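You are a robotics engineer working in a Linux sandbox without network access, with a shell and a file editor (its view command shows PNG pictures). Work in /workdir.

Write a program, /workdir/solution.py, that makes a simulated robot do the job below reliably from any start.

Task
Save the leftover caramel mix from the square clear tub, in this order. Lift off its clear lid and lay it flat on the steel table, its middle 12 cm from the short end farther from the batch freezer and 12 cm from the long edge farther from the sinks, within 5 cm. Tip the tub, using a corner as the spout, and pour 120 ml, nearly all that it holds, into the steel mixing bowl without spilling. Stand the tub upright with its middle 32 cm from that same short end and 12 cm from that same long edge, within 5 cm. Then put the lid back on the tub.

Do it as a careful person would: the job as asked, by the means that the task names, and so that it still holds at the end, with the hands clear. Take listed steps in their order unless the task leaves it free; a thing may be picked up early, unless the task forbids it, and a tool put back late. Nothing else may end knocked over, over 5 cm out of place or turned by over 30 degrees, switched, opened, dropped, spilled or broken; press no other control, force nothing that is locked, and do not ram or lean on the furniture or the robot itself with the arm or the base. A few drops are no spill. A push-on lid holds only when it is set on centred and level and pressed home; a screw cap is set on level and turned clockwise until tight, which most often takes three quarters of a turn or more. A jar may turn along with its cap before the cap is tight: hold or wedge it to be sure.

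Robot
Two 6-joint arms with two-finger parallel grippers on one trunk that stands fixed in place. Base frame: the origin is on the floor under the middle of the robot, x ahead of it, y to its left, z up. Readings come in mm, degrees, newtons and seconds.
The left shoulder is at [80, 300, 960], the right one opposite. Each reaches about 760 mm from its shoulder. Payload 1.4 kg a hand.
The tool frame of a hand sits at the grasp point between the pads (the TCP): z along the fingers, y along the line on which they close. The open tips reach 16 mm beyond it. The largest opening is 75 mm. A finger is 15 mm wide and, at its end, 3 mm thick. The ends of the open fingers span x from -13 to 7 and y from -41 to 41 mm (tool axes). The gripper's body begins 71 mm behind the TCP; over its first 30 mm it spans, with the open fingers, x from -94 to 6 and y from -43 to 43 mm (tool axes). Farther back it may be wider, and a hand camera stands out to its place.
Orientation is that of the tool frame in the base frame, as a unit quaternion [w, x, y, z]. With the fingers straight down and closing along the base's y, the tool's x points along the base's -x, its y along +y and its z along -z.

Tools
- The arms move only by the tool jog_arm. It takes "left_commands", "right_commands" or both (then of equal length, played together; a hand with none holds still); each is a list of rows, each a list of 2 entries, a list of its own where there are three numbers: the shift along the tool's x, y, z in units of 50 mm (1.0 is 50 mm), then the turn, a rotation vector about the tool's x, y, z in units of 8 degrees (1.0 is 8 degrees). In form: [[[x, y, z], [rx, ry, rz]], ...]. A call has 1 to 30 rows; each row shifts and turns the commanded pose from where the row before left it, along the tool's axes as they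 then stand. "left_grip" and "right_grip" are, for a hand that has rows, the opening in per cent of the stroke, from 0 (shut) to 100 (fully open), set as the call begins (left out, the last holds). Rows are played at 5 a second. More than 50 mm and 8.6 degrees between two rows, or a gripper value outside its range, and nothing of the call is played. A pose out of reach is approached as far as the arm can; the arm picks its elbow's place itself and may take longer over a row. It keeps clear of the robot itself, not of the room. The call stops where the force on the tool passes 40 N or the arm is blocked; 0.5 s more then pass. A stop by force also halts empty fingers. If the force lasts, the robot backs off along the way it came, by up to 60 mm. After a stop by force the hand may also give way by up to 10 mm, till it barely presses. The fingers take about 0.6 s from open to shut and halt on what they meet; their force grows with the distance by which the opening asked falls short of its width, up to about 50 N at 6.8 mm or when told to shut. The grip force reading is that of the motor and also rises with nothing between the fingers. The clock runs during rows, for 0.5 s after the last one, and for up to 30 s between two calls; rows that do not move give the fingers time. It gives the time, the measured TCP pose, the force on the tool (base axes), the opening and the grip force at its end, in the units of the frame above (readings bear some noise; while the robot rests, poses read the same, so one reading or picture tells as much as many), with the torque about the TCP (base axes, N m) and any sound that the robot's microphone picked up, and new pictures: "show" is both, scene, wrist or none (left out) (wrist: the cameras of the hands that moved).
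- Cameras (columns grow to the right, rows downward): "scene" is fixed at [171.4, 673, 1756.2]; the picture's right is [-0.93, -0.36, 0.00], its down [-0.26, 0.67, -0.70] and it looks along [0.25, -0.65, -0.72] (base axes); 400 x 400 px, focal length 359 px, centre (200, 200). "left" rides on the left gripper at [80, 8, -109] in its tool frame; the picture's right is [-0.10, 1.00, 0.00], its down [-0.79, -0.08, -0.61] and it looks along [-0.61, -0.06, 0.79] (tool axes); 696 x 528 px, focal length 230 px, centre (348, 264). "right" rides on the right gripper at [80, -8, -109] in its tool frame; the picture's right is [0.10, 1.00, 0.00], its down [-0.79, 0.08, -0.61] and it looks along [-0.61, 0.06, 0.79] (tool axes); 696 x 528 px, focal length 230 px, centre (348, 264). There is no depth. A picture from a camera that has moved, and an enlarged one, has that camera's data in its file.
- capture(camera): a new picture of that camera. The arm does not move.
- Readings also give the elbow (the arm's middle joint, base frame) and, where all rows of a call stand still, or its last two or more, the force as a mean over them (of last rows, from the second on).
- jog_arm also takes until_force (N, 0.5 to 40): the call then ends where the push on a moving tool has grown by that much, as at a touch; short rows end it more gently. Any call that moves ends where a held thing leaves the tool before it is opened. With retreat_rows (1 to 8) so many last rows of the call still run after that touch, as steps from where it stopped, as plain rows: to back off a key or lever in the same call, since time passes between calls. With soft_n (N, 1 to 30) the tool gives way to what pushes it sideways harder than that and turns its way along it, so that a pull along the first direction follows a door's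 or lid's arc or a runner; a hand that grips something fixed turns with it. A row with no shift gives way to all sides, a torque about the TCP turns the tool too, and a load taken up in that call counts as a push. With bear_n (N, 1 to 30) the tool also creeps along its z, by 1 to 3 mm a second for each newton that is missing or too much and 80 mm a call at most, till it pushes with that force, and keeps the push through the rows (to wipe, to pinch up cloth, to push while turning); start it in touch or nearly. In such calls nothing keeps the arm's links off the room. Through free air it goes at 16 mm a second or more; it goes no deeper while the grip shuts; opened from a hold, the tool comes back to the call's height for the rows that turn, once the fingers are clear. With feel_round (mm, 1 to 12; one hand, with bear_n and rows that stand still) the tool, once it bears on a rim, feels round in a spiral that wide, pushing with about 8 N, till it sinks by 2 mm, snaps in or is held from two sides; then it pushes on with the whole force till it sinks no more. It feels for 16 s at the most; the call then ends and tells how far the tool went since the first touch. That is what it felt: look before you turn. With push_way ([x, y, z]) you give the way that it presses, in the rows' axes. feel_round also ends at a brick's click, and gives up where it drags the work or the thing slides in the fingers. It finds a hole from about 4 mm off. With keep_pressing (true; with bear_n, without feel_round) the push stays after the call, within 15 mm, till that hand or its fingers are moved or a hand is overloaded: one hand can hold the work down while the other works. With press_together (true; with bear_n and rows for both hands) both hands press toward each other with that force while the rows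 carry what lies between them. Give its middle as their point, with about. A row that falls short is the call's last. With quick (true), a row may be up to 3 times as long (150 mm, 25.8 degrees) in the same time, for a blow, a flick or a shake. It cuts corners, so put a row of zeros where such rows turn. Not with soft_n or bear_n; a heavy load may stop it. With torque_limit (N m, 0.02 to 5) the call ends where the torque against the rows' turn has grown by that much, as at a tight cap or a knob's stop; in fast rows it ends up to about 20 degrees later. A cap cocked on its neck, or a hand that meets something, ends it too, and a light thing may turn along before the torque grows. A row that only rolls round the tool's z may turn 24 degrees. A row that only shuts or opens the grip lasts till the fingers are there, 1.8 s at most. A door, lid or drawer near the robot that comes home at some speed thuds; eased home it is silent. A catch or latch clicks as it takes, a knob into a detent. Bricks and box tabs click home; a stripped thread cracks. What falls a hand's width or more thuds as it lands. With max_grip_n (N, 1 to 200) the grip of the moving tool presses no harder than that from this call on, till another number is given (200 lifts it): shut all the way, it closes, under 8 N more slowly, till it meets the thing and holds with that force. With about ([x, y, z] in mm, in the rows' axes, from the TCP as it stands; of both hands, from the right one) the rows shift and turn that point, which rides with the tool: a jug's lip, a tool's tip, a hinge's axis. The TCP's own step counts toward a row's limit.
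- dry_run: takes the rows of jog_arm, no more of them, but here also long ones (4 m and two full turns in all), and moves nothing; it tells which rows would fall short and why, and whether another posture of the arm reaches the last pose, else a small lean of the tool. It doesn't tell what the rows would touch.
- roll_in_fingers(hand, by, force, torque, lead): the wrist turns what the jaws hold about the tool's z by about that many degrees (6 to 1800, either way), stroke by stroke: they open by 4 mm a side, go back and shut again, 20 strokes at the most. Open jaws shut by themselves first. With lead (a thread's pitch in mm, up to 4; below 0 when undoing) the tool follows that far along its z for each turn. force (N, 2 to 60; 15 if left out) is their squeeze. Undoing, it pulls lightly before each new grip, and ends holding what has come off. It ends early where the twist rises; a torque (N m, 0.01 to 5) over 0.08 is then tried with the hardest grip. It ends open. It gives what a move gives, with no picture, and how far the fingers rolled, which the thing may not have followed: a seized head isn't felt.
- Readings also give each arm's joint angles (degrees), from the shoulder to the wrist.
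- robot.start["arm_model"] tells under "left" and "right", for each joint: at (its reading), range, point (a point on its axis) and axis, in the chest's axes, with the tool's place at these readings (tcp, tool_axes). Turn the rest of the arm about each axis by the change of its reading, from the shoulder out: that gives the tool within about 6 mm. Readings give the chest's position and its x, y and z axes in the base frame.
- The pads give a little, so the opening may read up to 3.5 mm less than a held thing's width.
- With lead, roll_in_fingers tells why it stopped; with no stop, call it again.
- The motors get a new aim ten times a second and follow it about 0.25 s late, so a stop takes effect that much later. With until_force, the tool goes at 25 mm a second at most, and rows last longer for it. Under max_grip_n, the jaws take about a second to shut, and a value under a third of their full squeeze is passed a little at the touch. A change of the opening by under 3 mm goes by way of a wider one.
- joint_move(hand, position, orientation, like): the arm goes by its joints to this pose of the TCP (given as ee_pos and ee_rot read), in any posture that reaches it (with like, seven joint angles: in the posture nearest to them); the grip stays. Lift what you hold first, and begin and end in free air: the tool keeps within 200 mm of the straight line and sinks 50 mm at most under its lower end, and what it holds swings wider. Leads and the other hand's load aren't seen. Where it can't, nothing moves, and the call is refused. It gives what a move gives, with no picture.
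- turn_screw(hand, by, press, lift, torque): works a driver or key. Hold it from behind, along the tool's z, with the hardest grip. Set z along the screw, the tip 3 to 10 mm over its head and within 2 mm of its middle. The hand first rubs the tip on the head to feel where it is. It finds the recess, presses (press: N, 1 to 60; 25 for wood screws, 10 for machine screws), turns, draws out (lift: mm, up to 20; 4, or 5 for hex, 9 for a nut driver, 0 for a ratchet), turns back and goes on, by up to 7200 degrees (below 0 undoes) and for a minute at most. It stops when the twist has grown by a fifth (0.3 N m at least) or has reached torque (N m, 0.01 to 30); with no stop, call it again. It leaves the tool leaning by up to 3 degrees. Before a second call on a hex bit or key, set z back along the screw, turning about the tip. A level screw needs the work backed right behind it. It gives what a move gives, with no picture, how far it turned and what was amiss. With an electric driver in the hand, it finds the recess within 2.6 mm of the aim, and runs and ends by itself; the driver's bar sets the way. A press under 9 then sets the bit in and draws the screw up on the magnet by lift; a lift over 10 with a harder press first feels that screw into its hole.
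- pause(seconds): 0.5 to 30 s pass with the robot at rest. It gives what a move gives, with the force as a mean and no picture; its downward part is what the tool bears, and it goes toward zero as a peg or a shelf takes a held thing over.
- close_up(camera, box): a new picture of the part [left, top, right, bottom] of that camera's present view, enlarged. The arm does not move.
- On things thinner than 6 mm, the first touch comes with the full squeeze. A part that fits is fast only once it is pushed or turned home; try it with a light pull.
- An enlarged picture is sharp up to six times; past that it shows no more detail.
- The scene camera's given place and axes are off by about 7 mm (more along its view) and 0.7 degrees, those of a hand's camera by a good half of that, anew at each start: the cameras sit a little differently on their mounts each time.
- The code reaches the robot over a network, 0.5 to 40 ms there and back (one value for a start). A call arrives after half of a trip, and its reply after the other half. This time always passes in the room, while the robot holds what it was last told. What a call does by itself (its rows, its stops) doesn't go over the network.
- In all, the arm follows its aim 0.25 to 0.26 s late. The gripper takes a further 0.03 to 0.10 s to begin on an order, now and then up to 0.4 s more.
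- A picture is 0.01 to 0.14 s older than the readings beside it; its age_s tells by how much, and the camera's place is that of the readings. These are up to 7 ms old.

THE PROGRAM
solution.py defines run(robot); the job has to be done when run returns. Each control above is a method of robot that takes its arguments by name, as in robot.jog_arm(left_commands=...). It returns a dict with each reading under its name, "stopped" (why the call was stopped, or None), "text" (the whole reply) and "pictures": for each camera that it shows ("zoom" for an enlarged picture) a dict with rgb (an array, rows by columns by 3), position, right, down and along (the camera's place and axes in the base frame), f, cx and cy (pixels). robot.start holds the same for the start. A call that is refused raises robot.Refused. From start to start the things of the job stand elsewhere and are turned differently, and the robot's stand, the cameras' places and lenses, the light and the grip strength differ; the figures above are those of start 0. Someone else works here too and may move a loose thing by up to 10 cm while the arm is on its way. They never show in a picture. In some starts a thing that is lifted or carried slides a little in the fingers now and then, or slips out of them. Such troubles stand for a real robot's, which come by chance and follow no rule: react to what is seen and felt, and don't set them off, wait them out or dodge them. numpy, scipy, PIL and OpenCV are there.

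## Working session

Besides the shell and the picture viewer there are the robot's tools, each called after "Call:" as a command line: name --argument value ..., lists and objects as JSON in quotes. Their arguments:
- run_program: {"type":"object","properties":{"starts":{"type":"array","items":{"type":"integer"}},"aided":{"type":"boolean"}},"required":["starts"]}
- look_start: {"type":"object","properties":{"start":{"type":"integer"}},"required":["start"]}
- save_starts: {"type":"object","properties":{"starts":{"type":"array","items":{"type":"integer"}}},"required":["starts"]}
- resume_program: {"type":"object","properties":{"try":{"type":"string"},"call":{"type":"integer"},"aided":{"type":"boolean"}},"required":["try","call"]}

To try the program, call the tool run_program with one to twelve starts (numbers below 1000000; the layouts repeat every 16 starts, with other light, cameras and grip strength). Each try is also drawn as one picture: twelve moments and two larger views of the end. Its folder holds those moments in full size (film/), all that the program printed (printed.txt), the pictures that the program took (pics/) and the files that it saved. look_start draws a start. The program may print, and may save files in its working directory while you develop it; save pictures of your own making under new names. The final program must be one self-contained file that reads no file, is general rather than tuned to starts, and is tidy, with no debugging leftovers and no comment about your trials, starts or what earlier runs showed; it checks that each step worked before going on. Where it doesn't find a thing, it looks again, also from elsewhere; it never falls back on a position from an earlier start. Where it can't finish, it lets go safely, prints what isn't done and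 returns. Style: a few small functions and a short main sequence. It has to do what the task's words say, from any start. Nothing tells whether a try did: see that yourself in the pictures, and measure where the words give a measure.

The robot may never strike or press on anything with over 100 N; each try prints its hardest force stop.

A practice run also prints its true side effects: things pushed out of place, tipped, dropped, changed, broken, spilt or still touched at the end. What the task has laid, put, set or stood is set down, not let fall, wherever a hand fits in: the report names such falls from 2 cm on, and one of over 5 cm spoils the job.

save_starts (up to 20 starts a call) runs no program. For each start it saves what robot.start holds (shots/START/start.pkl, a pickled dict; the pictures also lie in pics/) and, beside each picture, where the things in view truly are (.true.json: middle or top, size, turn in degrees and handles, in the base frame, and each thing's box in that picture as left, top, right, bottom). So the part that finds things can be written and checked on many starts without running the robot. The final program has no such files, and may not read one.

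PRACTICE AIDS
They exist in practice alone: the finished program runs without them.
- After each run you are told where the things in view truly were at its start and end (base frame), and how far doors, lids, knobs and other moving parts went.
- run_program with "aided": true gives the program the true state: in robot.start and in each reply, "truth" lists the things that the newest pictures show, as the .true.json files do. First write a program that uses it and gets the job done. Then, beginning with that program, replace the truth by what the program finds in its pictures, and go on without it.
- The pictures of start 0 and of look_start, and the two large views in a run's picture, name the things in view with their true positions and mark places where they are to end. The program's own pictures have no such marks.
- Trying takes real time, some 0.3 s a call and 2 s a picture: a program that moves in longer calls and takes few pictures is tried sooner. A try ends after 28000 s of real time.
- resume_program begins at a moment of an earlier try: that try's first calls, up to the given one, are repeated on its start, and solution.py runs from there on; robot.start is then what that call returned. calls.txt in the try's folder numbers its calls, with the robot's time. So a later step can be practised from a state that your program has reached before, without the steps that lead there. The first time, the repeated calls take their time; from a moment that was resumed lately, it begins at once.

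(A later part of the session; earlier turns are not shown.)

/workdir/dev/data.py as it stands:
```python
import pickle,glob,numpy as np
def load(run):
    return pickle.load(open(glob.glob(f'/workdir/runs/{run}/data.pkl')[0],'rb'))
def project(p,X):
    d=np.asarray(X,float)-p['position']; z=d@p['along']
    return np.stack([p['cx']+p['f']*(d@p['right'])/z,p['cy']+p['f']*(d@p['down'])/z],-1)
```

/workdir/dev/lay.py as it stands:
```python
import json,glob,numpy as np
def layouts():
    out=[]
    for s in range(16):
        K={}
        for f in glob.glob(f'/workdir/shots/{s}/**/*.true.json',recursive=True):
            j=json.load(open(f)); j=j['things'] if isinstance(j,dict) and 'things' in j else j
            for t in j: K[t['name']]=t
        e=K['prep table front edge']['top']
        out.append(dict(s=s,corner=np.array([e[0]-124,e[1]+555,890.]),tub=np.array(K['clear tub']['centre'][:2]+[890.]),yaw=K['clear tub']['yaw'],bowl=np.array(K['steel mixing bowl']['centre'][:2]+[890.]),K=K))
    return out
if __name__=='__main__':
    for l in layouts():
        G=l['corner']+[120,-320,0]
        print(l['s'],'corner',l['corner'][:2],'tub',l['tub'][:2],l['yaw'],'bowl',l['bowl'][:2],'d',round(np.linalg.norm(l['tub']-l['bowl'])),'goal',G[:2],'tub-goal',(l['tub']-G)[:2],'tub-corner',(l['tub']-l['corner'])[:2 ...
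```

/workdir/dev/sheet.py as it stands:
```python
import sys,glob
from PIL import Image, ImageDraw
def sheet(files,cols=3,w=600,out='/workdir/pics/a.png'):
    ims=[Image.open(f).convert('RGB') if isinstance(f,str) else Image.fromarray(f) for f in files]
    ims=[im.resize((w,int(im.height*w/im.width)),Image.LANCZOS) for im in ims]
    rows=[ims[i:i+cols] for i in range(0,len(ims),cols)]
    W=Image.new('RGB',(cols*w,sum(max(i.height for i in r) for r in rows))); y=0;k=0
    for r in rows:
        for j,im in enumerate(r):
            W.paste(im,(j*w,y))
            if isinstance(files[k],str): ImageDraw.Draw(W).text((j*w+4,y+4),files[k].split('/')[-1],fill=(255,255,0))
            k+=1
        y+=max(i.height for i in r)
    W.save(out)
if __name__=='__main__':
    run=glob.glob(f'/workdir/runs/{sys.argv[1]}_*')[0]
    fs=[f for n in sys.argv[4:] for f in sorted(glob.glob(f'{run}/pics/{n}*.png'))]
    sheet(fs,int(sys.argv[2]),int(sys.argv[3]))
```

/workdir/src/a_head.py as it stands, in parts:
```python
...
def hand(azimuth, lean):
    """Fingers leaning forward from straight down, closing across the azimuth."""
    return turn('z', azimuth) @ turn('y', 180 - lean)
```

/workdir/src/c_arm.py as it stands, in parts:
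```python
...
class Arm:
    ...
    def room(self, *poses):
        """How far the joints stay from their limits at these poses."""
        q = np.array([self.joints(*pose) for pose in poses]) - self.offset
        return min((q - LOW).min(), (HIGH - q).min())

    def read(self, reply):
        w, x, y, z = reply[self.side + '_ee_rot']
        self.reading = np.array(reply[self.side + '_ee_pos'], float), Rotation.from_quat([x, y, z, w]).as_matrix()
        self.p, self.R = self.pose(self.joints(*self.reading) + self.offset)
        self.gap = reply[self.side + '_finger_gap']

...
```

View /workdir/runs/018_start1/film.png

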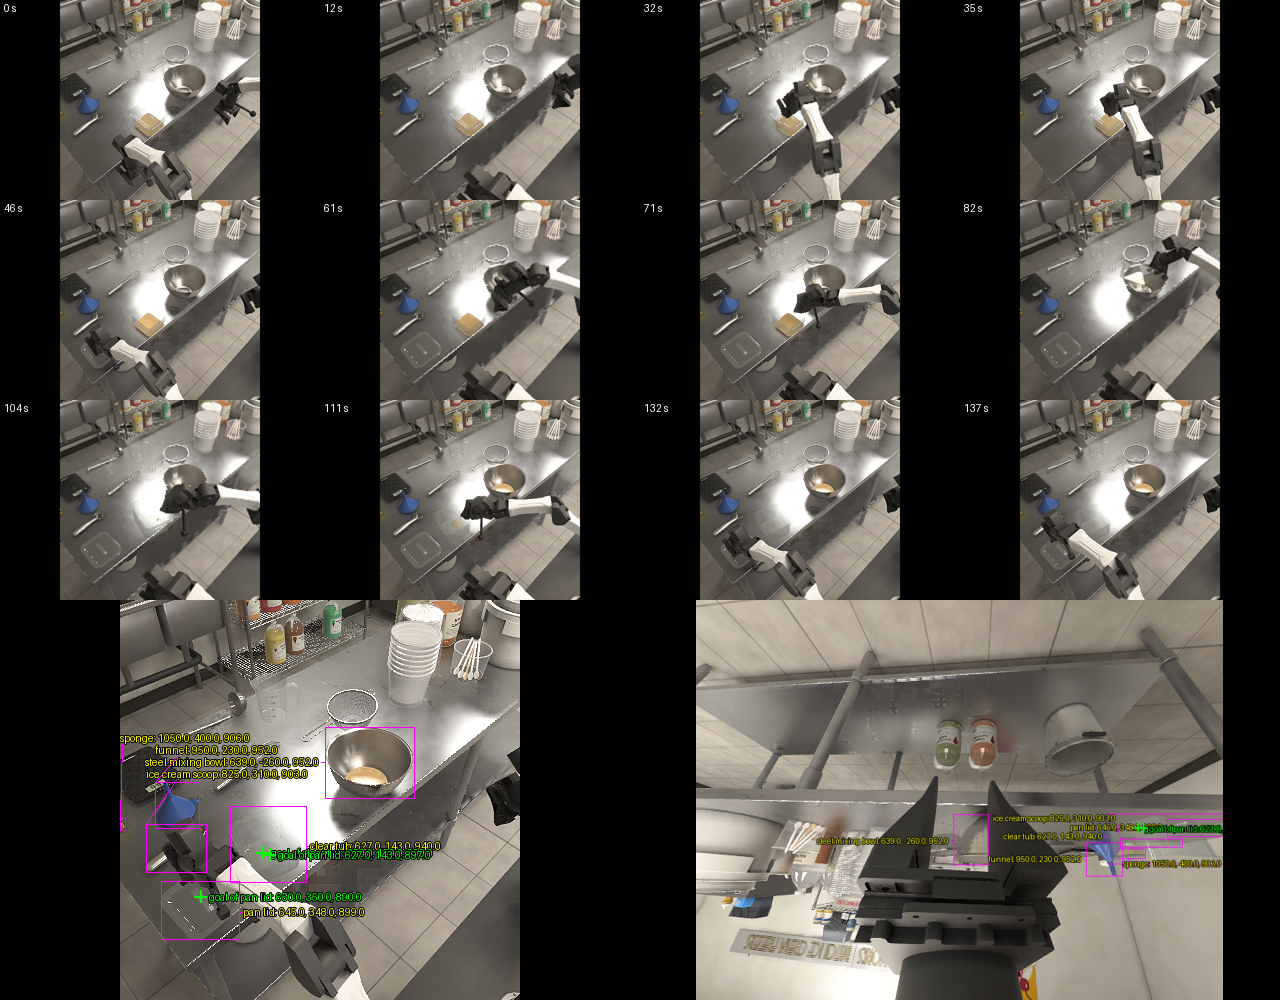

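```bash
cd /workdir/runs && for s in 4 8; do echo == $s; cut -c1-200 018_start$s/log.txt | grep -v "posture\|look_around\|^  \|^ *\^\|~~~" | tail -32; done
```

```text
== 4
[ 32  44.0]    l carry_lid [615.7 298.6 921.5] err [1.4 1.2 0.8] rot [ 0.2  0.  -0.3] gap 17.0 room 63
[ 33  45.3]    l carry_lid [615.7 298.6 898.5] err [ 3.8  0.6 11.1] rot [ 0.2 -1.8 -0.2] gap 17.0 room 59
[ 34  45.3]      true pan l [603, 303, 899] y0 t0 | clear [589, -57, 940] y-11 t0 | steel [586, -355, 952] y5 t0 tcp [619.5 299.3 909.5]
[ 35  46.9]    l let_go [615.7 298.6 898.5] err [ 3.5  1.2 10.6] rot [ 0.2 -1.8 -0.2] gap 50.2 room 59
[ 36  46.9]      true pan l [604, 302, 899] y0 t0 | clear [589, -57, 940] y-11 t0 | steel [586, -355, 952] y5 t0 tcp [619.2 299.8 909. ]
[ 37  48.3]    l let_go [619.2 299.8 939. ] err [ -2.2   0.2 -17.5] rot [0.1 1.2 0.1] gap 50.2 room 64
[ 38  49.6]    l let_go [619.2 299.8 974. ] err [-0.2  0.  -0.5] rot [-0.1  0.3 -0.1] gap 50.2 room 68
[ 39  51.9]    l find [ 501.7  291.4 1091.6] err [ 0.7 -1.7  0.1] rot [ 0.1 -0.1 -0.3] gap 50.2 room 20
[ 40  51.9] FIT 4 find LID 0.70 [617.7 300.8 888.6] h-1 tilt [-0.3  0.6] err [14.7 -1.2 -1.4] yaw -0.6 :: pan l [603, 302, 899] y0 t0 | clear [589, -57, 940] y-11 t0 | steel [586, -355, 952] y5 t0
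[ 41  55.6]    l run [ 248.2  329.4 1004.4] err [1.3 0.4 6.7] rot [-0.  -1.2  0.5] gap 50.2 room 23
[ 42  58.7]    r find [ 459.3 -337.1 1178.6] err [ 0.9 -2.7  1.2] rot [-0.1 -0.7 -0.9] gap 75.0 room 12
[ 43  58.7] FIT 5 find BOWL 0.82 [ 578.3 -360.3  891.7] h40 tilt [-0.9 -1. ] err [-7.7 -5.3  2.2] yaw 35.3 :: pan l [603, 302, 899] y0 t0 | clear [589, -57, 940] y-11 t0 | steel [586, -355, 952] y5 t0
[ 44  61.6]    r find [ 477.3 -112.8 1127.1] err [ 0.2 -0.  -2.1] rot [-0.2  0.7 -0.1] gap 75.0 room 33
[ 45  61.6] FIT 6 find TUB 0.65 [575.4 -67.6 897.3] h-10 tilt [0.3 0.1] err [-13.6 -10.6   7.3] yaw 0.8 :: pan l [603, 302, 899] y0 t0 | clear [589, -57, 940] y-11 t0 | steel [586, -355, 952] y5 t0
[ 46  64.7]    r take_tub [ 485.9 -158.7 1070.4] err [ 0.7  3.9 -3.8] rot [-0.4  0.6  1.3] gap 41.9 room 71
[ 47  64.7] FIT 7 confirm TUB 0.45 [575.7 -69.4 896.5] h-11 tilt [ 0.1 -0.4] err [-13.3 -12.4   6.5] yaw -0.0 :: pan l [603, 302, 899] y0 t0 | clear [589, -57, 940] y-11 t0 | steel [586, -355, 952] y5
[ 48  66.1]    r take_tub [ 565.3 -164.5 1046.7] err [-4.4 -2.4  4.3] rot [ 0.4 -0.5 -1.1] gap 41.9 room 62
[ 49  67.2]    r take_tub [ 567.4 -153.7 1022.1] err [3.4 0.1 8.1] rot [ 0.2 -0.7  0.2] gap 41.9 room 65
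[ 50  68.9]    r take_tub [ 571.3 -133.8  976.4] err [1.4 0.  1.8] rot [-0.1  0.   0.3] gap 41.9 room 70
[ 51  69.7]    r take_tub [ 571.9 -130.6  969.1] err [-0.  -0.3  0.5] rot [-0.   0.1  0.4] gap 41.9 room 71
[ 52  69.7]      true pan l [603, 302, 899] y0 t0 | clear [589, -57, 940] y-11 t0 | steel [586, -355, 952] y5 t0 tcp [ 571.9 -130.9  969.6]
[ 53  71.2]    r take_tub [ 571.9 -130.6  969.1] err [ 0.  -1.7  0.2] rot [-0.7  0.1 -0.1] gap 14.9 room 71
[ 54  71.2]      true pan l [603, 302, 899] y0 t0 | clear [589, -57, 941] y-11 t1 | steel [586, -355, 952] y5 t0 tcp [ 572.  -132.3  969.3]
[ 55  72.2]    r pour [ 571.9 -130.6  989.1] err [ -2.3  -3.2 -16.9] rot [-1.4  1.5  0.1] gap 14.9 room 68
[ 56  73.1]    r pour [ 571.9 -130.6 1009.1] err [ -8.2  -4.2 -29.6] rot [-2.1  4.5 -0.1] gap 14.9 room 64
[ 57  74.2]    r pour [ 571.9 -130.6 1039.1] err [ -7.1  -3.6 -14.4] rot [-1.4  2.7  0. ] gap 14.9 room 59
[ 58  75.3]    r pour [ 571.9 -130.6 1069.1] err [10.5  5.8 38.6] rot [ 3.6 -6.1 -0.3] gap 0.0 room 52
[ 59  76.2] REPLY time_s: 76.2 / left_ee_pos: [233.7, 330.9, 1005.4] / left_ee_rot: [0.224, -0.09, 0.97, 0.02] / left_contact_force: [-0.5, -0.3, -0.4] / left_moment: [0.02, -0.02, 0.02] / left_finger
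[ 59  76.2]    r pour [ 579.6 -125.3 1111.2] err [0. 0. 0.] rot [0. 0. 0.] gap 0.0 room 49
[ 59  76.2] Traceback (most recent call last):
<run_path>.Trouble: the right arm stopped: stopped in row 2 (right hand): the held thing left the tool; the commanded pose is now the measured one

== 8
[  1   1.2]    l run [378.8 300.9 970. ] err [-0.8 -0.5 -4.7] rot [ 0.   0.9 -0. ] gap 74.7 room 10
[  2   3.3]    l run [ 232.9  330.5 1000. ] err [ 1.1 -0.2  4.7] rot [ 0.3 -0.8  0.3] gap 74.7 room 23
[  3   4.5]    r run [ 292.1 -298.5  970. ] err [-0.7 -0.4 -4.3] rot [-0.   0.8 -0.1] gap 74.9 room 15
[  4   6.6]    r run [ 232.9 -330.5 1000. ] err [-0.   0.4  4.7] rot [-0.1 -0.6  0.3] gap 74.9 room 23
[ 10  12.5] FIT 0 <genexpr> BOWL 0.69 [ 610.4 -319.   888.7] h-24 tilt [-0.8 -0.6] err [15.4  1.  -0.8] yaw 63.1 :: pan l [614, 4, 996] y91 t0 | clear [614, 4, 940] y91 t0 | steel [595, -320, 952] y-8
[ 11  16.6]    r run [ 227.3 -334.9  998.9] err [2.5 1.2 4.4] rot [ 0.2 -0.3  0.8] gap 74.9 room 23
[ 17  22.4] FIT 1 <genexpr> CLOSED_TUB 0.43 [652.3   1.6 878.9] h-0 tilt [-3.5  1.3] err [ 38.3  -2.4 -11.1] yaw 88.7 :: pan l [614, 4, 996] y91 t0 | clear [614, 4, 940] y91 t0 | steel [595, -320, 952
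[ 18  27.4]    l find [ 518.8   54.7 1118.9] err [-3.7 -1.7  4.6] rot [-0.3 -0.3 -0. ] gap 74.7 room 7
[ 19  27.4] FIT 2 find CLOSED_TUB 0.52 [641.1   0.8 881.8] h-89 tilt [-1.9 -0.9] err [27.1 -3.2 -8.2] yaw -0.0 :: pan l [614, 4, 996] y91 t0 | clear [614, 4, 940] y91 t0 | steel [595, -320, 952] y-87 
[ 20  30.6]    l carry_lid [ 607.6   56.6 1078.8] err [1.8 0.5 2.6] rot [-0.  -0.3  0.9] gap 65.1 room 27
[ 21  30.6] FIT 3 confirm CLOSED_TUB 0.33 [629.9  -6.  887.1] h-89 tilt [1.4 0.3] err [ 15.9 -10.   -2.9] yaw 0.2 :: pan l [614, 4, 996] y91 t0 | clear [614, 4, 940] y91 t0 | steel [595, -320, 952] y-
[ 22  32.2]    l carry_lid [ 629.9   -6.  1045.1] err [-1.5  1.7 -3. ] rot [ 0.2  0.2 -1.1] gap 65.1 room 16
[ 23  33.3]    l carry_lid [ 629.9   -6.  1022.1] err [ 3.2 -0.1  3.6] rot [-0.4 -0.4  0.2] gap 65.1 room 23
[ 24  34.6]    l carry_lid [629.9  -6.  994.1] err [ 5.5 -1.7 12.6] rot [-1.  -2.   0.2] gap 65.1 room 30
[ 25  34.6]      true pan l [614, 4, 996] y91 t0 | clear [614, 4, 940] y91 t0 | steel [595, -320, 952] y-87 t0 tcp [ 635.4   -7.8 1006.7]
[ 26  36.4]    l carry_lid [629.9  -6.  994.1] err [ 5.1 -5.9 14.4] rot [-1.6 -3.1 -0.5] gap 17.3 room 30
[ 27  36.4]      true pan l [615, -2, 996] y121 t0 | clear [615, -2, 940] y122 t0 | steel [595, -320, 952] y-87 t0 tcp [ 634.9  -11.9 1008.5]
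[ 28  37.8]    l carry_lid [ 629.9   -6.  1019.1] err [ 0.6 -2.8 -4.5] rot [-0.2 -0.3 -0.1] gap 17.3 room 24
[ 29  38.9]    l carry_lid [ 629.9   -6.  1044.1] err [-2.9 -0.  -7.2] rot [0.5 1.4 0. ] gap 17.3 room 17
[ 30  41.8]    l carry_lid [ 622.7  300.8 1055. ] err [ 1.6  0.3 -7.9] rot [ 0.3  1.5 -0.1] gap 17.3 room 62
[ 31  43.2]    l carry_lid [622.7 300.8 937.8] err [-0.2 -0.2 11.2] rot [ 0.  -0.9  0.1] gap 17.3 room 67
[ 32  44.3]    l carry_lid [622.7 300.8 915.8] err [-0.   0.2  2.5] rot [-0.1 -0.4  0.1] gap 17.3 room 63
[ 33  45.6]    l carry_lid [622.7 300.8 892.8] err [ 1.3  0.5 19.1] rot [-0.1 -1.5  0. ] gap 17.3 room 58
[ 34  45.6]      true pan l [599, 300, 902] y180 t2 | clear [614, -1, 940] y122 t0 | steel [595, -320, 952] y-87 t0 tcp [624.  301.3 911.9]
[ 35  46.6] REPLY time_s: 46.6 / left_ee_pos: [616.1, 301.6, 895.6] / left_ee_rot: [0.553, 0.001, 0.833, 0.006] / left_contact_force: [1.9, 0.0, 1.7] / left_mean force: [-8.35, -0.21, 9.61] / left_mom
[ 35  46.6]    l let_go [623.5 301.2 907.7] err [0. 0. 0.] rot [0. 0. 0.] gap 37.2 room 58
[ 35  46.6] Traceback (most recent call last):
<run_path>.Trouble: the left arm stopped: stopped in row 1 (left hand): the force on the tool passed its limit at 40 N (the readings are from after the stop); the commanded pose is now the measured on
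```

View /workdir/runs/018_start4/film.png

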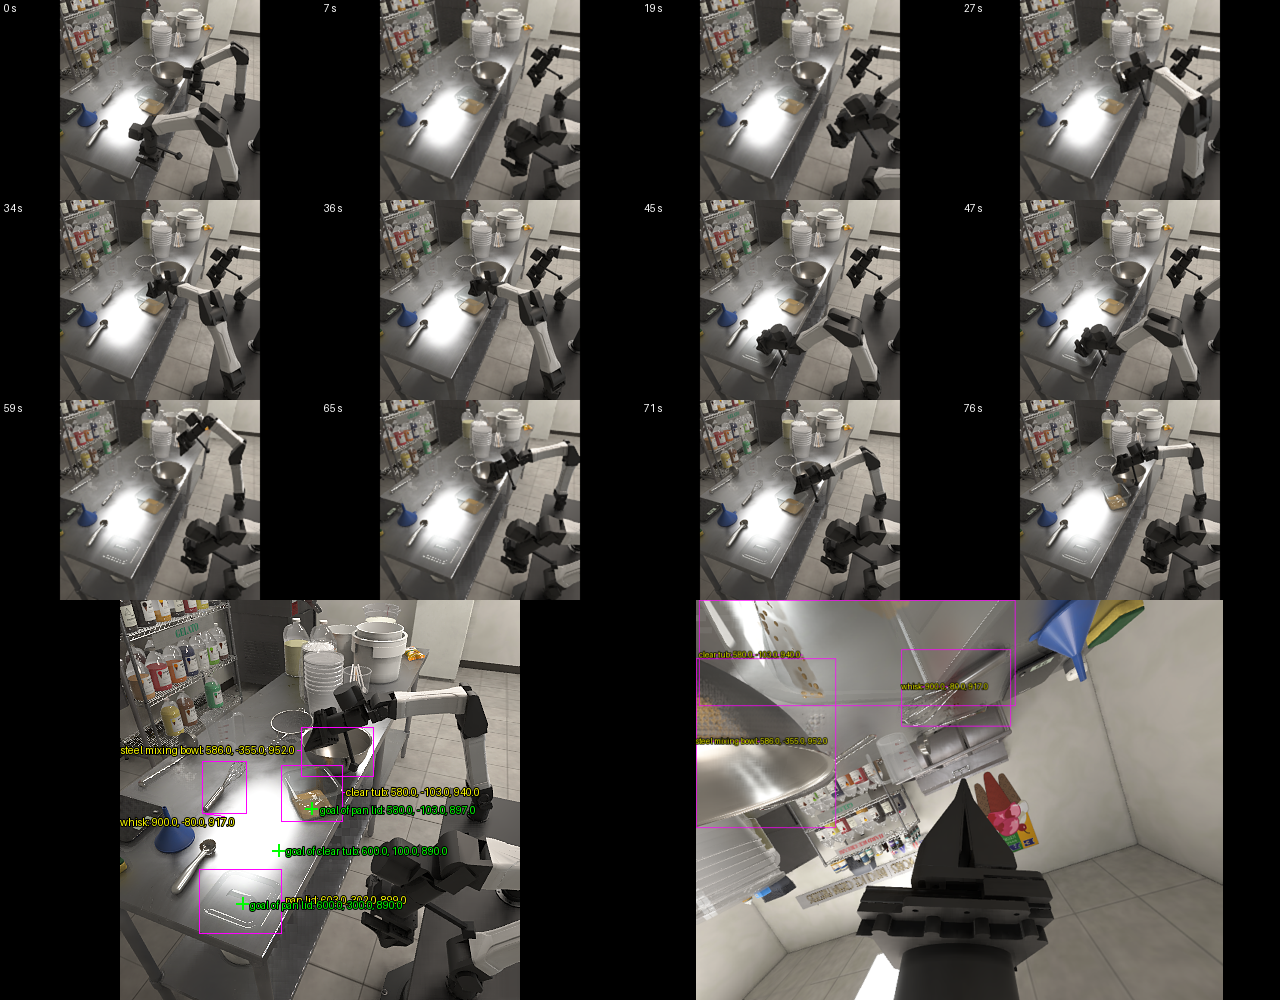

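```bash
cd /workdir/runs && for s in 0 3; do echo == $s; cut -c1-200 018_start$s/log.txt | grep -v "posture\|look_around\|^  \|^ *\^\|~~~" | tail -22; done; echo == 14;  grep FIT 018_start14/log.txt | cut -c1-230
```

```text
== 0
[ 99 139.6]      true pan l [504, 304, 899] y0 t0 | clear [505, 94, 944] y-20 t3 | steel [530, -240, 952] y-90 t0 tcp [495.6  40.9 968.2]
[100 141.1]    r let_go [494.   39.9 949. ] err [ 9.1  7.5 31.3] rot [ 4.7 -4.3 -0.8] gap 42.4 room 45
[101 141.1]      true pan l [504, 304, 899] y0 t0 | clear [507, 95, 940] y-20 t0 | steel [530, -240, 952] y-90 t0 tcp [503.2  47.5 980.3]
[102 142.5]    r let_go [ 499.    36.  1007.7] err [ 1.5  1.6 -6.5] rot [ 0.1 -0.2 -0.4] gap 42.4 room 46
[103 143.8]    r let_go [ 494.1   22.6 1039.7] err [ 1.  -1.9  0.5] rot [ 0.2 -0.1 -0.7] gap 42.4 room 46
[104 145.2]    r stand_tub [ 403.6   25.2 1065.5] err [ 1.   0.3 -0.5] rot [-0.3  0.4  0.8] gap 42.4 room 40
[105 148.9]    r run [ 248.  -327.9 1004.3] err [ 2.1 -1.6  6.6] rot [-0.8 -1.4 -1. ] gap 42.4 room 23
[106 151.9]    l find [ 402.6  138.  1153. ] err [-5.4  4.4  0.1] rot [ 0.4  0.4 -0.2] gap 42.4 room 9
[107 151.9] FIT 13 find TUB 0.43 [515.1  95.2 894.2] h-20 tilt [-0.4 -1.3] err [8.1 0.2 4.2] yaw -0.4 :: pan l [504, 304, 899] y0 t0 | clear [507, 95, 940] y-20 t0 | steel [530, -240, 952] y-90 t0
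[108 154.8]    l find [ 417.6  296.3 1105.2] err [ 2.8  2.3 -2.3] rot [0.2 0.6 0.2] gap 42.4 room 16
[109 154.8] FIT 14 find LID 0.69 [511.1 306.7 892.7] h0 tilt [-0.1  0.7] err [7.1 2.7 2.7] yaw 0.2 :: pan l [504, 304, 899] y0 t0 | clear [507, 95, 940] y-20 t0 | steel [530, -240, 952] y-90 t0
[110 156.9]    l carry_lid [446.1 306.5 992.7] err [ 0.5 -1.4  0.1] rot [0.1 0.1 0.2] gap 65.4 room 59
[111 156.9] FIT 15 confirm LID 0.52 [508.8 306.  894.5] h1 tilt [ 0.2 -0.3] err [4.8 2.  4.5] yaw 0.6 :: pan l [504, 304, 899] y0 t0 | clear [507, 95, 940] y-20 t0 | steel [530, -240, 952] y-90 t0
[112 158.3]    l carry_lid [508.8 306.  955.5] err [-4.9  0.6  0.8] rot [-0.  -0.  -0.3] gap 65.4 room 67
[113 159.4]    l carry_lid [508.8 306.  932.5] err [5.7 0.3 6.8] rot [-0.1 -1.  -0. ] gap 65.4 room 63
[114 160.8]    l carry_lid [508.8 306.  904.5] err [ 4.5 -0.   6.3] rot [-0.  -0.8  0. ] gap 65.4 room 59
[115 160.8]      true pan l [476, 294, 899] y0 t0 | clear [507, 95, 940] y-20 t0 | steel [530, -240, 952] y-90 t0 tcp [513.3 305.9 910.8]
[116 162.5]    l carry_lid [508.8 306.  904.5] err [5.6 0.7 6.2] rot [ 0.1 -1.3  0.1] gap 0.1 room 59
[117 162.5]      true pan l [476, 291, 899] y-1 t0 | clear [507, 95, 940] y-20 t0 | steel [530, -240, 952] y-90 t0 tcp [514.4 306.6 910.7]
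[117 162.5] Traceback (most recent call last):
<run_path>.Trouble: the lid's handle was missed

== 3
[ 75 106.4]      true pan l [454, 299, 899] y179 t0 | clear [465, 100, 944] y161 t3 | steel [440, -279, 952] y-89 t0 tcp [447.4  36.9 969.2]
[ 76 108.0]    r let_go [444.6  34.5 953.9] err [ 8.2  8.9 23.2] rot [ 4.5 -3.7 -0.8] gap 42.0 room 44
[ 77 108.0]      true pan l [454, 299, 899] y179 t0 | clear [468, 99, 940] y160 t0 | steel [440, -279, 952] y-89 t0 tcp [452.8  43.3 977.1]
[ 78 109.3]    r let_go [ 448.6   31.8 1004.5] err [ 0.2  3.9 -4. ] rot [ 0.6 -0.3  0. ] gap 42.0 room 44
[ 79 110.7]    r let_go [ 443.7   18.5 1036.5] err [ 1.1 -2.1  1.6] rot [ 0.3 -0.5 -0.5] gap 42.0 room 45
[ 80 112.0]    r stand_tub [ 354.1   19.8 1070.4] err [ 1.2 -3.   0.6] rot [-0.4  0.8  0.4] gap 42.0 room 38
[ 81 115.7]    r run [ 233.5 -334.7 1000.4] err [2.5 0.1 7.2] rot [-0.7 -1.1 -0.6] gap 42.0 room 23
[ 82 118.6]    l find [ 356.8  138.7 1149.9] err [ 0.9  0.  -2.1] rot [-0.6 -0.   0. ] gap 50.2 room 11
[ 83 118.6] FIT 9 find TUB 0.43 [475.2  92.4 890.7] h-21 tilt [-0.2 -0.9] err [ 7.2 -6.6  0.7] yaw -0.5 :: pan l [454, 299, 899] y179 t0 | clear [468, 99, 940] y160 t0 | steel [440, -279, 952] y-89 t0
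[ 84 121.7]    l find [ 387.4  288.7 1108.4] err [ 1.7 -1.4  5.7] rot [ 0.2 -0.9 -0. ] gap 50.2 room 8
[ 85 121.7] FIT 10 find LID 0.74 [461.5 296.  888.9] h-0 tilt [ 0.2 -0.1] err [ 7.5 -3.  -1.1] yaw 0.6 :: pan l [454, 299, 899] y179 t0 | clear [468, 99, 940] y160 t0 | steel [440, -279, 952] y-89 t0
[ 86 124.0]    l carry_lid [396.5 296.4 988.9] err [-0.9  0.7 -5.3] rot [0.1 0.9 0. ] gap 65.4 room 50
[ 87 124.0] FIT 11 confirm LID 0.53 [461.4 295.8 890.9] h0 tilt [-0.2  0. ] err [ 7.4 -3.2  0.9] yaw 1.0 :: pan l [454, 299, 899] y179 t0 | clear [468, 99, 940] y160 t0 | steel [440, -279, 952] y-89 t
[ 88 125.4]    l carry_lid [461.4 295.8 951.9] err [-6.7  1.2 -1.9] rot [ 0.   0.5 -0.3] gap 65.4 room 55
[ 89 126.5]    l carry_lid [461.4 295.8 928.9] err [ 3.8 -0.1  5.9] rot [ 0.  -0.8 -0. ] gap 65.4 room 51
[ 90 127.8]    l carry_lid [461.4 295.8 900.9] err [ 6.9  0.4 11. ] rot [ 0.2 -2.2  0.1] gap 65.4 room 47
[ 91 127.8]      true pan l [417, 341, 899] y180 t0 | clear [468, 99, 940] y160 t0 | steel [440, -279, 952] y-89 t0 tcp [468.3 296.2 911.9]
[ 92 129.6]    l carry_lid [461.4 295.8 900.9] err [ 9.   0.7 10.9] rot [ 0.1 -2.5  0.1] gap 0.0 room 47
[ 93 129.6]      true pan l [418, 341, 899] y180 t0 | clear [468, 99, 940] y160 t0 | steel [440, -279, 952] y-89 t0 tcp [470.5 296.5 911.8]
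[ 93 129.6] Traceback (most recent call last):
<run_path>.Trouble: the lid's handle was missed

== 14
[ 10  12.5] FIT 0 <genexpr> BOWL 0.80 [ 560.3 -238.4  886.1] h84 tilt [-0.1 -0.6] err [30.3  1.6 -3.4] yaw -6.0 :: pan l [459, -5, 996] y175 t0 | clear [459, -5, 940] y175 t0 | steel [530, -240, 952] y-90 t0
[ 17  22.3] FIT 1 <genexpr> CLOSED_TUB 0.60 [450.1 -19.6 889.6] h-4 tilt [ 0.1 -0.5] err [ -8.9 -14.6  -0.4] yaw 1.4 :: pan l [459, -5, 996] y175 t0 | clear [459, -5, 940] y175 t0 | steel [530, -240, 952] y-90 t0
[ 19  26.7] FIT 2 find CLOSED_TUB 0.67 [441.5 -14.1 896.1] h-5 tilt [ 0.1 -0.2] err [-17.5  -9.1   6.1] yaw -0.4 :: pan l [459, -5, 996] y175 t0 | clear [459, -5, 940] y175 t0 | steel [530, -240, 952] y-90 t0
[ 21  29.7] FIT 3 confirm CLOSED_TUB 0.50 [441.3 -16.3 897.1] h-4 tilt [ 0.1 -0.6] err [-17.7 -11.3   7.1] yaw 0.6 :: pan l [459, -5, 996] y175 t0 | clear [459, -5, 940] y175 t0 | steel [530, -240, 952] y-90 t0
[ 40  51.3] FIT 4 find LID 0.76 [489.6 290.  893. ] h-0 tilt [-0.2  0.4] err [-12.4  -7.    3. ] yaw -0.5 :: pan l [502, 297, 899] y180 t0 | clear [459, -10, 940] y175 t0 | steel [530, -240, 952] y-90 t0
[ 43  57.2] FIT 5 find BOWL 0.77 [ 556.9 -245.   886.1] h-84 tilt [-1.1 -1.9] err [26.9 -5.  -3.4] yaw 5.6 :: pan l [502, 297, 899] y180 t0 | clear [459, -10, 940] y175 t0 | steel [530, -240, 952] y-90 t0
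[ 45  59.9] FIT 6 find TUB 0.69 [479.4 -13.4 892.8] h-4 tilt [0.5 0.1] err [20.4 -3.4  2.8] yaw 0.6 :: pan l [502, 297, 899] y180 t0 | clear [459, -10, 940] y175 t0 | steel [530, -240, 952] y-90 t0
[ 47  63.4] FIT 7 confirm TUB 0.50 [476.6 -14.5 892.2] h-6 tilt [ 0.5 -0.2] err [17.6 -4.5  2.2] yaw -1.1 :: pan l [502, 297, 899] y180 t0 | clear [459, -10, 940] y175 t0 | steel [511, -274, 952] y-90 t0
[ 62  80.6] FIT 8 pour BOWL 0.79 [ 515.9 -306.   887.2] h58 tilt [1.  2.8] err [20.9 -4.  -2.3] yaw -32.5 :: pan l [502, 297, 899] y180 t0 | clear [487, -135, 1142] y169 t45 | steel [495, -302, 952] y-89 t0
[ 83 119.9] FIT 9 find TUB 0.33 [454.3  86.9 894.8] h-18 tilt [-0.4  0.8] err [-14.7  -9.1   4.8] yaw -0.2 :: pan l [502, 297, 899] y180 t0 | clear [469, 96, 940] y162 t0 | steel [495, -302, 952] y-89 t0
[ 85 122.3] FIT 10 find TUB 0.51 [454.9  86.2 895.2] h-18 tilt [-0.9  0.6] err [-14.1  -9.8   5.2] yaw -0.1 :: pan l [502, 297, 899] y180 t0 | clear [469, 96, 940] y162 t0 | steel [495, -302, 952] y-89 t0
[ 87 125.1] FIT 11 confirm TUB 0.40 [449.2  91.1 897.3] h-19 tilt [-0.3  0.8] err [-19.8  -4.9   7.3] yaw -0.9 :: pan l [502, 297, 899] y180 t0 | clear [469, 96, 940] y162 t0 | steel [495, -302, 952] y-89 t0
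[103 141.1] FIT 12 find TUB 0.41 [480.8  82.1 894.4] h-15 tilt [-0.3 -1. ] err [-15.2  -8.9   4.4] yaw 0.2 :: pan l [502, 297, 899] y180 t0 | clear [496, 91, 940] y165 t0 | steel [495, -302, 952] y-89 t0
[105 144.2] FIT 13 find LID 0.73 [489.8 291.6 892.9] h-0 tilt [0.1 0.2] err [-12.2  -5.4   2.9] yaw -0.2 :: pan l [502, 297, 899] y180 t0 | clear [496, 91, 940] y165 t0 | steel [495, -302, 952] y-89 t0
[107 146.6] FIT 14 confirm LID 0.53 [489.7 291.2 896. ] h0 tilt [ 0.1 -0. ] err [-12.3  -5.8   6. ] yaw 0.2 :: pan l [502, 297, 899] y180 t0 | clear [496, 91, 940] y165 t0 | steel [495, -302, 952] y-89 t0
[130 174.7] FIT 15 find CLOSED_TUB 0.47 [490.2  78.6 896.1] h-15 tilt [-0.6 -0.7] err [-14.8  -6.4   6.1] yaw -0.1 :: pan l [506, 86, 996] y164 t0 | clear [505, 85, 940] y165 t0 | steel [495, -302, 952] y-89 t0
```

```bash
cd /workdir/runs && for s in 9 12; do echo == $s; cut -c1-200 018_start$s/log.txt | grep -v "posture\|look_around\|^  \|^ *\^\|~~~" | tail -11; done; tail -32 018_start14/log.txt | cut -c1-200
```

```text
== 9
[ 91 122.0]    r pour [ 469.1 -223.9 1109.3] err [-1.3 -1.   0.4] rot [ 0.  -0.3  0.1] gap 15.5 room 32
[ 94 132.2]    r pour [ 461.1 -202.  1127. ] err [-3.7  6.9 -8.5] rot [1.7 2.7 1.8] gap 15.5 room 43
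[ 95 134.6]    r stand_tub [ 497.2   42.2 1112.2] err [-1.7  3.7  2.5] rot [0.7 0.7 1.8] gap 15.5 room 12
[ 96 135.7]    r stand_tub [ 497.2   42.2 1027.2] err [  1.3   0.1 -11.5] rot [-0.7  0.8 -0.2] gap 15.5 room 42
[ 97 137.0]    r stand_tub [497.2  42.2 995.2] err [-1.7 -1.2  2.9] rot [-0.   0.1 -0.3] gap 15.5 room 45
[ 98 139.1]    r stand_tub [497.2  42.2 951.2] err [ 3.4  4.9 25.7] rot [ 3.1 -2.9 -0.3] gap 15.5 room 45
[ 99 139.1]      true pan l [501, 298, 899] y179 t0 | clear [504, 103, 946] y158 t5 | steel [495, -253, 952] y179 t0 tcp [500.6  47.2 976.9]
[100 140.9]    r let_go [500.8  46.4 976.6] err [0. 0. 0.] rot [0. 0. 0.] gap 42.5 room 45
[100 140.9] Traceback (most recent call last):
<run_path>.Trouble: the right arm stopped: out of reach

== 12
[  3   3.7]    r run [ 222.4 -462.4 1034.4] err [ 4.5 -1.7 -0.2] rot [-0.2 -0.1 -0.1] gap 74.9 room 0
[  4   5.8]    r run [ 232.9 -330.5 1000. ] err [-3.2 -3.5 -0.6] rot [-0.1 -0.2 -0. ] gap 74.9 room 23
[ 10  11.6] FIT 0 <genexpr> BOWL 0.83 [ 495.1 -292.4  886.8] h-64 tilt [-0.5 -0.6] err [ 5.1  4.6 -2.7] yaw -69.4 :: pan l [566, -16, 996] y-82 t0 | clear [566, -16, 940] y-82 t0 | steel [490, -297, 9
[ 11  15.6]    r run [ 225.8 -328.4  998.2] err [2.9 1.1 4.9] rot [-0.4 -0.2  0.4] gap 74.9 room 23
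[ 17  21.6] FIT 1 <genexpr> CLOSED_TUB 0.43 [562.3  -1.8 900.4] h9 tilt [-2.4  4.1] err [-3.7 14.2 10.4] yaw -89.3 :: pan l [566, -16, 996] y-82 t0 | clear [566, -16, 940] y-82 t0 | steel [490, -297, 
[ 18  25.9]    l find [ 427.7   62.2 1140.6] err [ 0.1 -1.6  1.2] rot [ 0.3 -0.  -0.9] gap 75.0 room 32
[ 19  25.9] FIT 2 find CLOSED_TUB 0.52 [545.8  -2.8 900.7] h-80 tilt [ 0.7 -0.3] err [-20.2  13.2  10.7] yaw 1.8 :: pan l [566, -16, 996] y-82 t0 | clear [566, -16, 940] y-82 t0 | steel [490, -297, 95
[ 19  25.9]    l carry_lid [ 427.7   62.2 1140.6] err [ 0.1 -1.6  1.2] rot [ 0.3 -0.  -0.9] gap 75.0 room 32
[ 19  25.9] Traceback (most recent call last):
<run_path>.Trouble: the left hand cannot reach [ 535.   61. 1098.]

[100 137.6]    l let_go [ 508.4  171.4 1027.1] err [ 0.3 -0.2  0.3] rot [-0.   0.1  0.1] gap 42.2 room 69
[101 138.9]    l slide_tub [ 439.3  210.5 1070.4] err [ 2.8 -0.3  8.6] rot [-0.3 -1.4 -0. ] gap 42.2 room 64
[102 141.1]    l find [ 378.9  132.6 1153.3] err [-5.8  3.6  1.4] rot [-0.1  0.3 -0.2] gap 42.2 room 14
[103 141.1] FIT 12 find TUB 0.41 [480.8  82.1 894.4] h-15 tilt [-0.3 -1. ] err [-15.2  -8.9   4.4] yaw 0.2 :: pan l [502, 297, 899] y180 t0 | clear [496, 91, 940] y165 t0 | steel [495, -302, 952] y-89
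[104 144.2]    l find [ 414.8  284.2 1112.9] err [1.6 0.6 3.2] rot [ 0.4 -0.9 -0.3] gap 42.2 room 10
[105 144.2] FIT 13 find LID 0.73 [489.8 291.6 892.9] h-0 tilt [0.1 0.2] err [-12.2  -5.4   2.9] yaw -0.2 :: pan l [502, 297, 899] y180 t0 | clear [496, 91, 940] y165 t0 | steel [495, -302, 952] y-89 t
[106 146.6]    l carry_lid [424.8 291.9 992.9] err [-0.7 -1.8 -6.6] rot [ 0.1  1.9 -0.3] gap 65.2 room 55
[107 146.6] FIT 14 confirm LID 0.53 [489.7 291.2 896. ] h0 tilt [ 0.1 -0. ] err [-12.3  -5.8   6. ] yaw 0.2 :: pan l [502, 297, 899] y180 t0 | clear [496, 91, 940] y165 t0 | steel [495, -302, 952] y-8
[108 147.9]    l carry_lid [489.7 291.2 957. ] err [-4.8  0.9  2.2] rot [-0.3 -0.1 -0.1] gap 65.2 room 62
[109 149.1]    l carry_lid [489.7 291.2 934. ] err [4.4 0.5 6.1] rot [-0.  -1.2  0.3] gap 65.2 room 58
[110 150.4]    l carry_lid [489.7 291.2 906. ] err [7.4 0.2 9.9] rot [ 0.  -2.1  0.5] gap 65.2 room 54
[111 150.4]      true pan l [504, 298, 899] y179 t0 | clear [496, 91, 940] y165 t0 | steel [495, -302, 952] y-89 t0 tcp [497.  291.4 915.9]
[112 152.2]    l carry_lid [489.7 291.2 906. ] err [7.9 0.5 9.9] rot [ 0.  -2.2  0.4] gap 17.1 room 54
[113 152.2]      true pan l [505, 297, 899] y-180 t0 | clear [496, 91, 940] y165 t0 | steel [495, -302, 952] y-89 t0 tcp [497.5 291.8 915.9]
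[114 153.6]    l carry_lid [489.7 291.2 931. ] err [  1.3   1.  -10.3] rot [0.1 0.6 0.4] gap 17.1 room 58
[115 154.8]    l carry_lid [489.7 291.2 956. ] err [-4.7  0.6 -6.2] rot [0.2 1.6 0.3] gap 17.1 room 62
[116 157.9]    l carry_lid [ 488.5   80.  1055. ] err [-3.3  0.2 10.5] rot [-0.9 -1.1 -0.6] gap 17.1 room 47
[117 158.7]    l carry_lid [ 488.5   80.  1047.4] err [-0.6  0.1  5.8] rot [-0.4 -0.  -0.1] gap 17.1 room 49
[118 159.8]    l carry_lid [ 488.5   80.  1025.4] err [ 0.7  0.2 -3.5] rot [0.2 0.3 0.2] gap 17.1 room 54
[119 161.2]    l carry_lid [ 488.5   80.  1002.4] err [ 8.  -3.4 12.2] rot [-1.  -2.4  0.5] gap 17.1 room 60
[120 161.2]      true pan l [505, 85, 996] y165 t0 | clear [504, 86, 940] y165 t0 | steel [495, -302, 952] y-89 t0 tcp [ 496.5   76.6 1014.6]
[121 163.2]    l seat_lid [ 488.5   80.  1002.4] err [ 7.8 -3.2 11.7] rot [-0.9 -2.2  0.5] gap 25.1 room 60
[122 163.2]      true pan l [505, 85, 996] y165 t0 | clear [504, 86, 940] y165 t0 | steel [495, -302, 952] y-89 t0 tcp [ 496.2   76.8 1014.1]
[123 168.1]    l seat_lid [488.5  80.  998.4] err [13.3 -4.6 15.5] rot [-1.5 -4.   0.7] gap 25.1 room 60
[124 168.1]      true pan l [506, 84, 996] y164 t0 | clear [505, 85, 940] y165 t0 | steel [495, -302, 952] y-89 t0 tcp [ 501.7   75.5 1014. ]
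[125 169.7]    l let_go [488.5  80.  998.4] err [12.9 -5.2 15.3] rot [-1.5 -4.   0.4] gap 50.0 room 60
[126 169.7]      true pan l [507, 86, 996] y164 t0 | clear [505, 85, 940] y165 t0 | steel [495, -302, 952] y-89 t0 tcp [ 501.3   74.9 1013.7]
[127 171.1]    l let_go [ 501.3   74.9 1043.7] err [ -9.7   4.8 -13.6] rot [ 1.5  2.7 -0.1] gap 50.0 room 53
[128 172.5]    l let_go [ 501.3   74.9 1078.7] err [-0.6 -0.6  0.5] rot [-0.   0.1 -0.2] gap 50.0 room 43
[129 174.7]    l find [ 378.9  126.3 1156.7] err [ 2.7 -2.2 -5. ] rot [0.2 0.6 0.4] gap 50.0 room 13
[130 174.7] FIT 15 find CLOSED_TUB 0.47 [490.2  78.6 896.1] h-15 tilt [-0.6 -0.7] err [-14.8  -6.4   6.1] yaw -0.1 :: pan l [506, 86, 996] y164 t0 | clear [505, 85, 940] y165 t0 | steel [495, -302, 95
[131 178.5]    l run [219.5 322.7 996.7] err [-0.2  1.1  6.1] rot [-0.2 -0.1 -0.5] gap 50.0 room 23
```

```bash
cd /workdir/dev && cat t6.py | head -30; grep -n "out of reach" -r ../runs/018_start9/*.txt | head -3 | cut -c1-300; ls ../runs/018_start9; tail -3 ../runs/018_start9/calls.txt | cut -c1-400
```

```text
import sys,time,glob
for f in ('a_head','b_see','c_arm'): exec(open(f'/workdir/src/{f}.py').read())
from data import load
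from lay import layouts
np.set_printoptions(precision=1,suppress=True,linewidth=170)
LY=layouts()
class Fake(Arm):
    def __init__(s,D): s.D=[D[2],D[0],D[1]]; s.side='left'; s.sign=1; s.shoulder=np.array([60,300,960.]); s.offset=np.zeros(6)
    def posture(s,q): s.d=s.D.pop(0); s.reading=s.command=s.d['arm']; s.p,s.R=s.reading
    def view(s): return View(s.d['pic'])
for s in [0,1,2,3,4,6,7,8,9,13,14,15]:
    a=Fake(load(f'016_start{s}')); l=LY[s]; t0=time.time(); V=a.look_around(); t1=time.time()
    sc,p,R=V[-1].fit(CLOSED_TUB,V[-1].search(CLOSED_TUB,np.array([530,20,890.]),220)); p,R=upright(CLOSED_TUB,p,R); t2=time.time()
    print(s,a.offset[3:],round(sc,2),p-l['tub'],round(heading(R,l['yaw'])-l['yaw'],1),'corner',table_corner(V,p)-l['corner'],round(t1-t0,1),round(t2-t1,1))
../runs/018_start9/log.txt:114:    raise Trouble(f"the {self.side} arm stopped: {reply['stopped'] or 'out of reach'}")
../runs/018_start9/log.txt:115:<run_path>.Trouble: the right arm stopped: out of reach
../runs/018_start9/printed.txt:11:    raise Trouble(f"the {self.side} arm stopped: {reply['stopped'] or 'out of reach'}")
calls.txt
data.pkl
film
film.png
log.txt
pics
printed.txt
solution.py
98 139.1 s jog_arm
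99 139.1 s capture
100 140.9 s jog_arm
```

```bash
cd /workdir/dev && cat > off.py <<'E'
import sys,time,glob,pickle
for f in ('a_head','b_see','c_arm','d_steps'): exec(open(f'/workdir/src/{f}.py').read())
from data import load
from lay import layouts
np.set_printoptions(precision=1,suppress=True,linewidth=190)
class Fake(Arm):
    def __init__(s,side):
        s.side=side; s.sign=1 if side=='left' else -1; s.shoulder=np.array([60,300*s.sign,960.]); s.offset=np.zeros(6)
        class E: position=np.array([80,8*s.sign,-109.])
        s.eye=E
E
cat > t7.py <<'E'
exec(open('off.py').read())
L=Fake('left')
for y in (-120,-60,0,60):
  print('y',y)
  for x in (440,500,560,600,640,680,720):
    row=[]
    for yaw in (-90,-70,-45,-20,0,20,45,70):
        best=None
        for lean,skew in sorted(itertools.product(range(40,80,3),range(-40,41,5)),key=lambda o:max(o[0]-52,0)*100+abs(o[1])+abs(o[0]-45)*0.3):
            for flip in (0,180,-180):
                az=yaw+flip+skew
                if abs(az)>115: continue
                R=hand(az,lean)
                if L.room((np.array([x,y,1000.]),R),(np.array([x,y,1040.]),R))>4: best=(lean,skew); break
            if best: break
        row.append(f'{str(best):11s}')
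    print(x,*row)
E
python3 t7.py
```

```text
y -120
440 (52, 0)     (46, 0)     (46, 0)     (46, 0)     (52, -10)   (52, -30)   (58, 40)    (52, 20)   
500 (52, 30)    (52, 10)    (52, 0)     (52, -10)   (52, -30)   (55, -35)   (70, -40)   (55, 40)   
560 (61, 35)    (61, 15)    (61, 0)     (61, -10)   (61, -30)   (64, -35)   (76, -40)   (67, 40)   
600 (70, 35)    (67, 30)    (67, 5)     (67, -15)   (67, -35)   (70, -40)   None        (76, 40)   
640 (79, 40)    (76, 30)    (76, 5)     (76, -10)   (76, -30)   (79, -40)   None        None       
680 None        None        None        None        None        None        None        None       
720 None        None        None        None        None        None        None        None       
y -60
440 (46, 0)     (46, 0)     (46, 0)     (46, 0)     (46, 0)     (49, -10)   (49, -35)   (52, 10)   
500 (52, 10)    (49, 0)     (46, 0)     (46, 0)     (52, 0)     (52, -20)   (55, -40)   (52, 30)   
560 (55, 35)    (52, 30)    (52, 5)     (52, -10)   (52, -30)   (55, -35)   (64, -40)   (61, 40)   
600 (61, 40)    (61, 20)    (61, 0)     (61, 0)     (61, -15)   (61, -35)   (70, -40)   (70, 40)   
640 (70, 40)    (67, 30)    (67, 5)     (67, -5)    (67, -25)   (70, -35)   (79, -40)   None       
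680 None        (76, 35)    (76, 10)    (76, -10)   (76, -30)   (79, -35)   None        None       
720 None        None        None        None        None        None        None        None       
y 0
440 (46, 0)     (46, 0)     (46, 0)     (46, 0)     (46, 0)     (46, 0)     (49, -20)   (46, 10)   
500 (49, 5)     (46, 0)     (46, 0)     (46, 0)     (46, 0)     (49, -5)    (49, -30)   (49, 25)   
560 (52, 25)    (52, 5)     (49, 0)     (46, 0)     (52, 0)     (52, -20)   (55, -40)   (55, 40)   
600 (55, 40)    (55, 20)    (55, 0)     (55, 0)     (55, -10)   (55, -30)   (61, -40)   (64, 40)   
640 (64, 40)    (61, 30)    (61, 5)     (61, 0)     (61, -15)   (61, -35)   (70, -40)   (76, 40)   
680 (73, 40)    (70, 30)    (70, 5)     (70, 0)     (70, -10)   (70, -30)   (79, -40)   None       
720 None        (79, 40)    (79, 15)    (79, 0)     (79, -20)   (79, -40)   None        None       
y 60
440 (46, 0)     (46, 0)     (46, 0)     (46, 0)     (46, 0)     (46, 0)     (46, -10)   (49, 10)   
500 (52, 0)     (46, 0)     (46, 0)     (46, 0)     (46, 0)     (46, 0)     (49, -15)   (52, 20)   
560 (52, 20)    (52, 0)     (46, 0)     (46, 0)     (46, 0)     (52, 0)     (52, -25)   (52, 40)   
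600 (52, 40)    (52, 20)    (49, 0)     (49, 0)     (52, 0)     (52, -15)   (52, -40)   (61, 40)   
640 (61, 40)    (55, 35)    (55, 10)    (55, 0)     (55, -10)   (55, -30)   (61, -40)   (73, 40)   
680 (70, 40)    (64, 35)    (64, 10)    (64, 0)     (64, -10)   (64, -30)   (70, -35)   None       
720 None        (73, 40)    (73, 15)    (73, 0)     (73, -10)   (73, -30)   (79, -40)   None       
```

```bash
cd /workdir/dev && ls ../runs/018_start1/pics | grep png | tr '\n' ' '; python3 - <<'E'
import glob
from sheet import sheet
fs=[]
for s in (1,0,14):
    P=sorted(glob.glob(f'/workdir/runs/018_start{s}/pics/*.png'))
    P=[p for p in P if 'scene' not in p]
    k=max(i for i,p in enumerate(P) if 'right' in p.split('/')[-1])
    fs+=P[k-1:k+2]
sheet(fs,3,500)
E
```

```text
000_left.png 000_right.png 000_scene.png 007_right.png 009_right.png 012_right.png 016_left.png 018_left.png 020_left.png 023_zoom.png 025_zoom.png 030_scene.png 032_scene.png 040_scene.png 042_scene.png 046_zoom.png 050_zoom.png 053_zoom.png 055_zoom.png 061_scene.png 063_scene.png 073_zoom.png 082_right.png 089_scene.png 091_scene.png 098_zoom.png 101_zoom.png 103_zoom.png 107_scene.png 109_scene.png 
```

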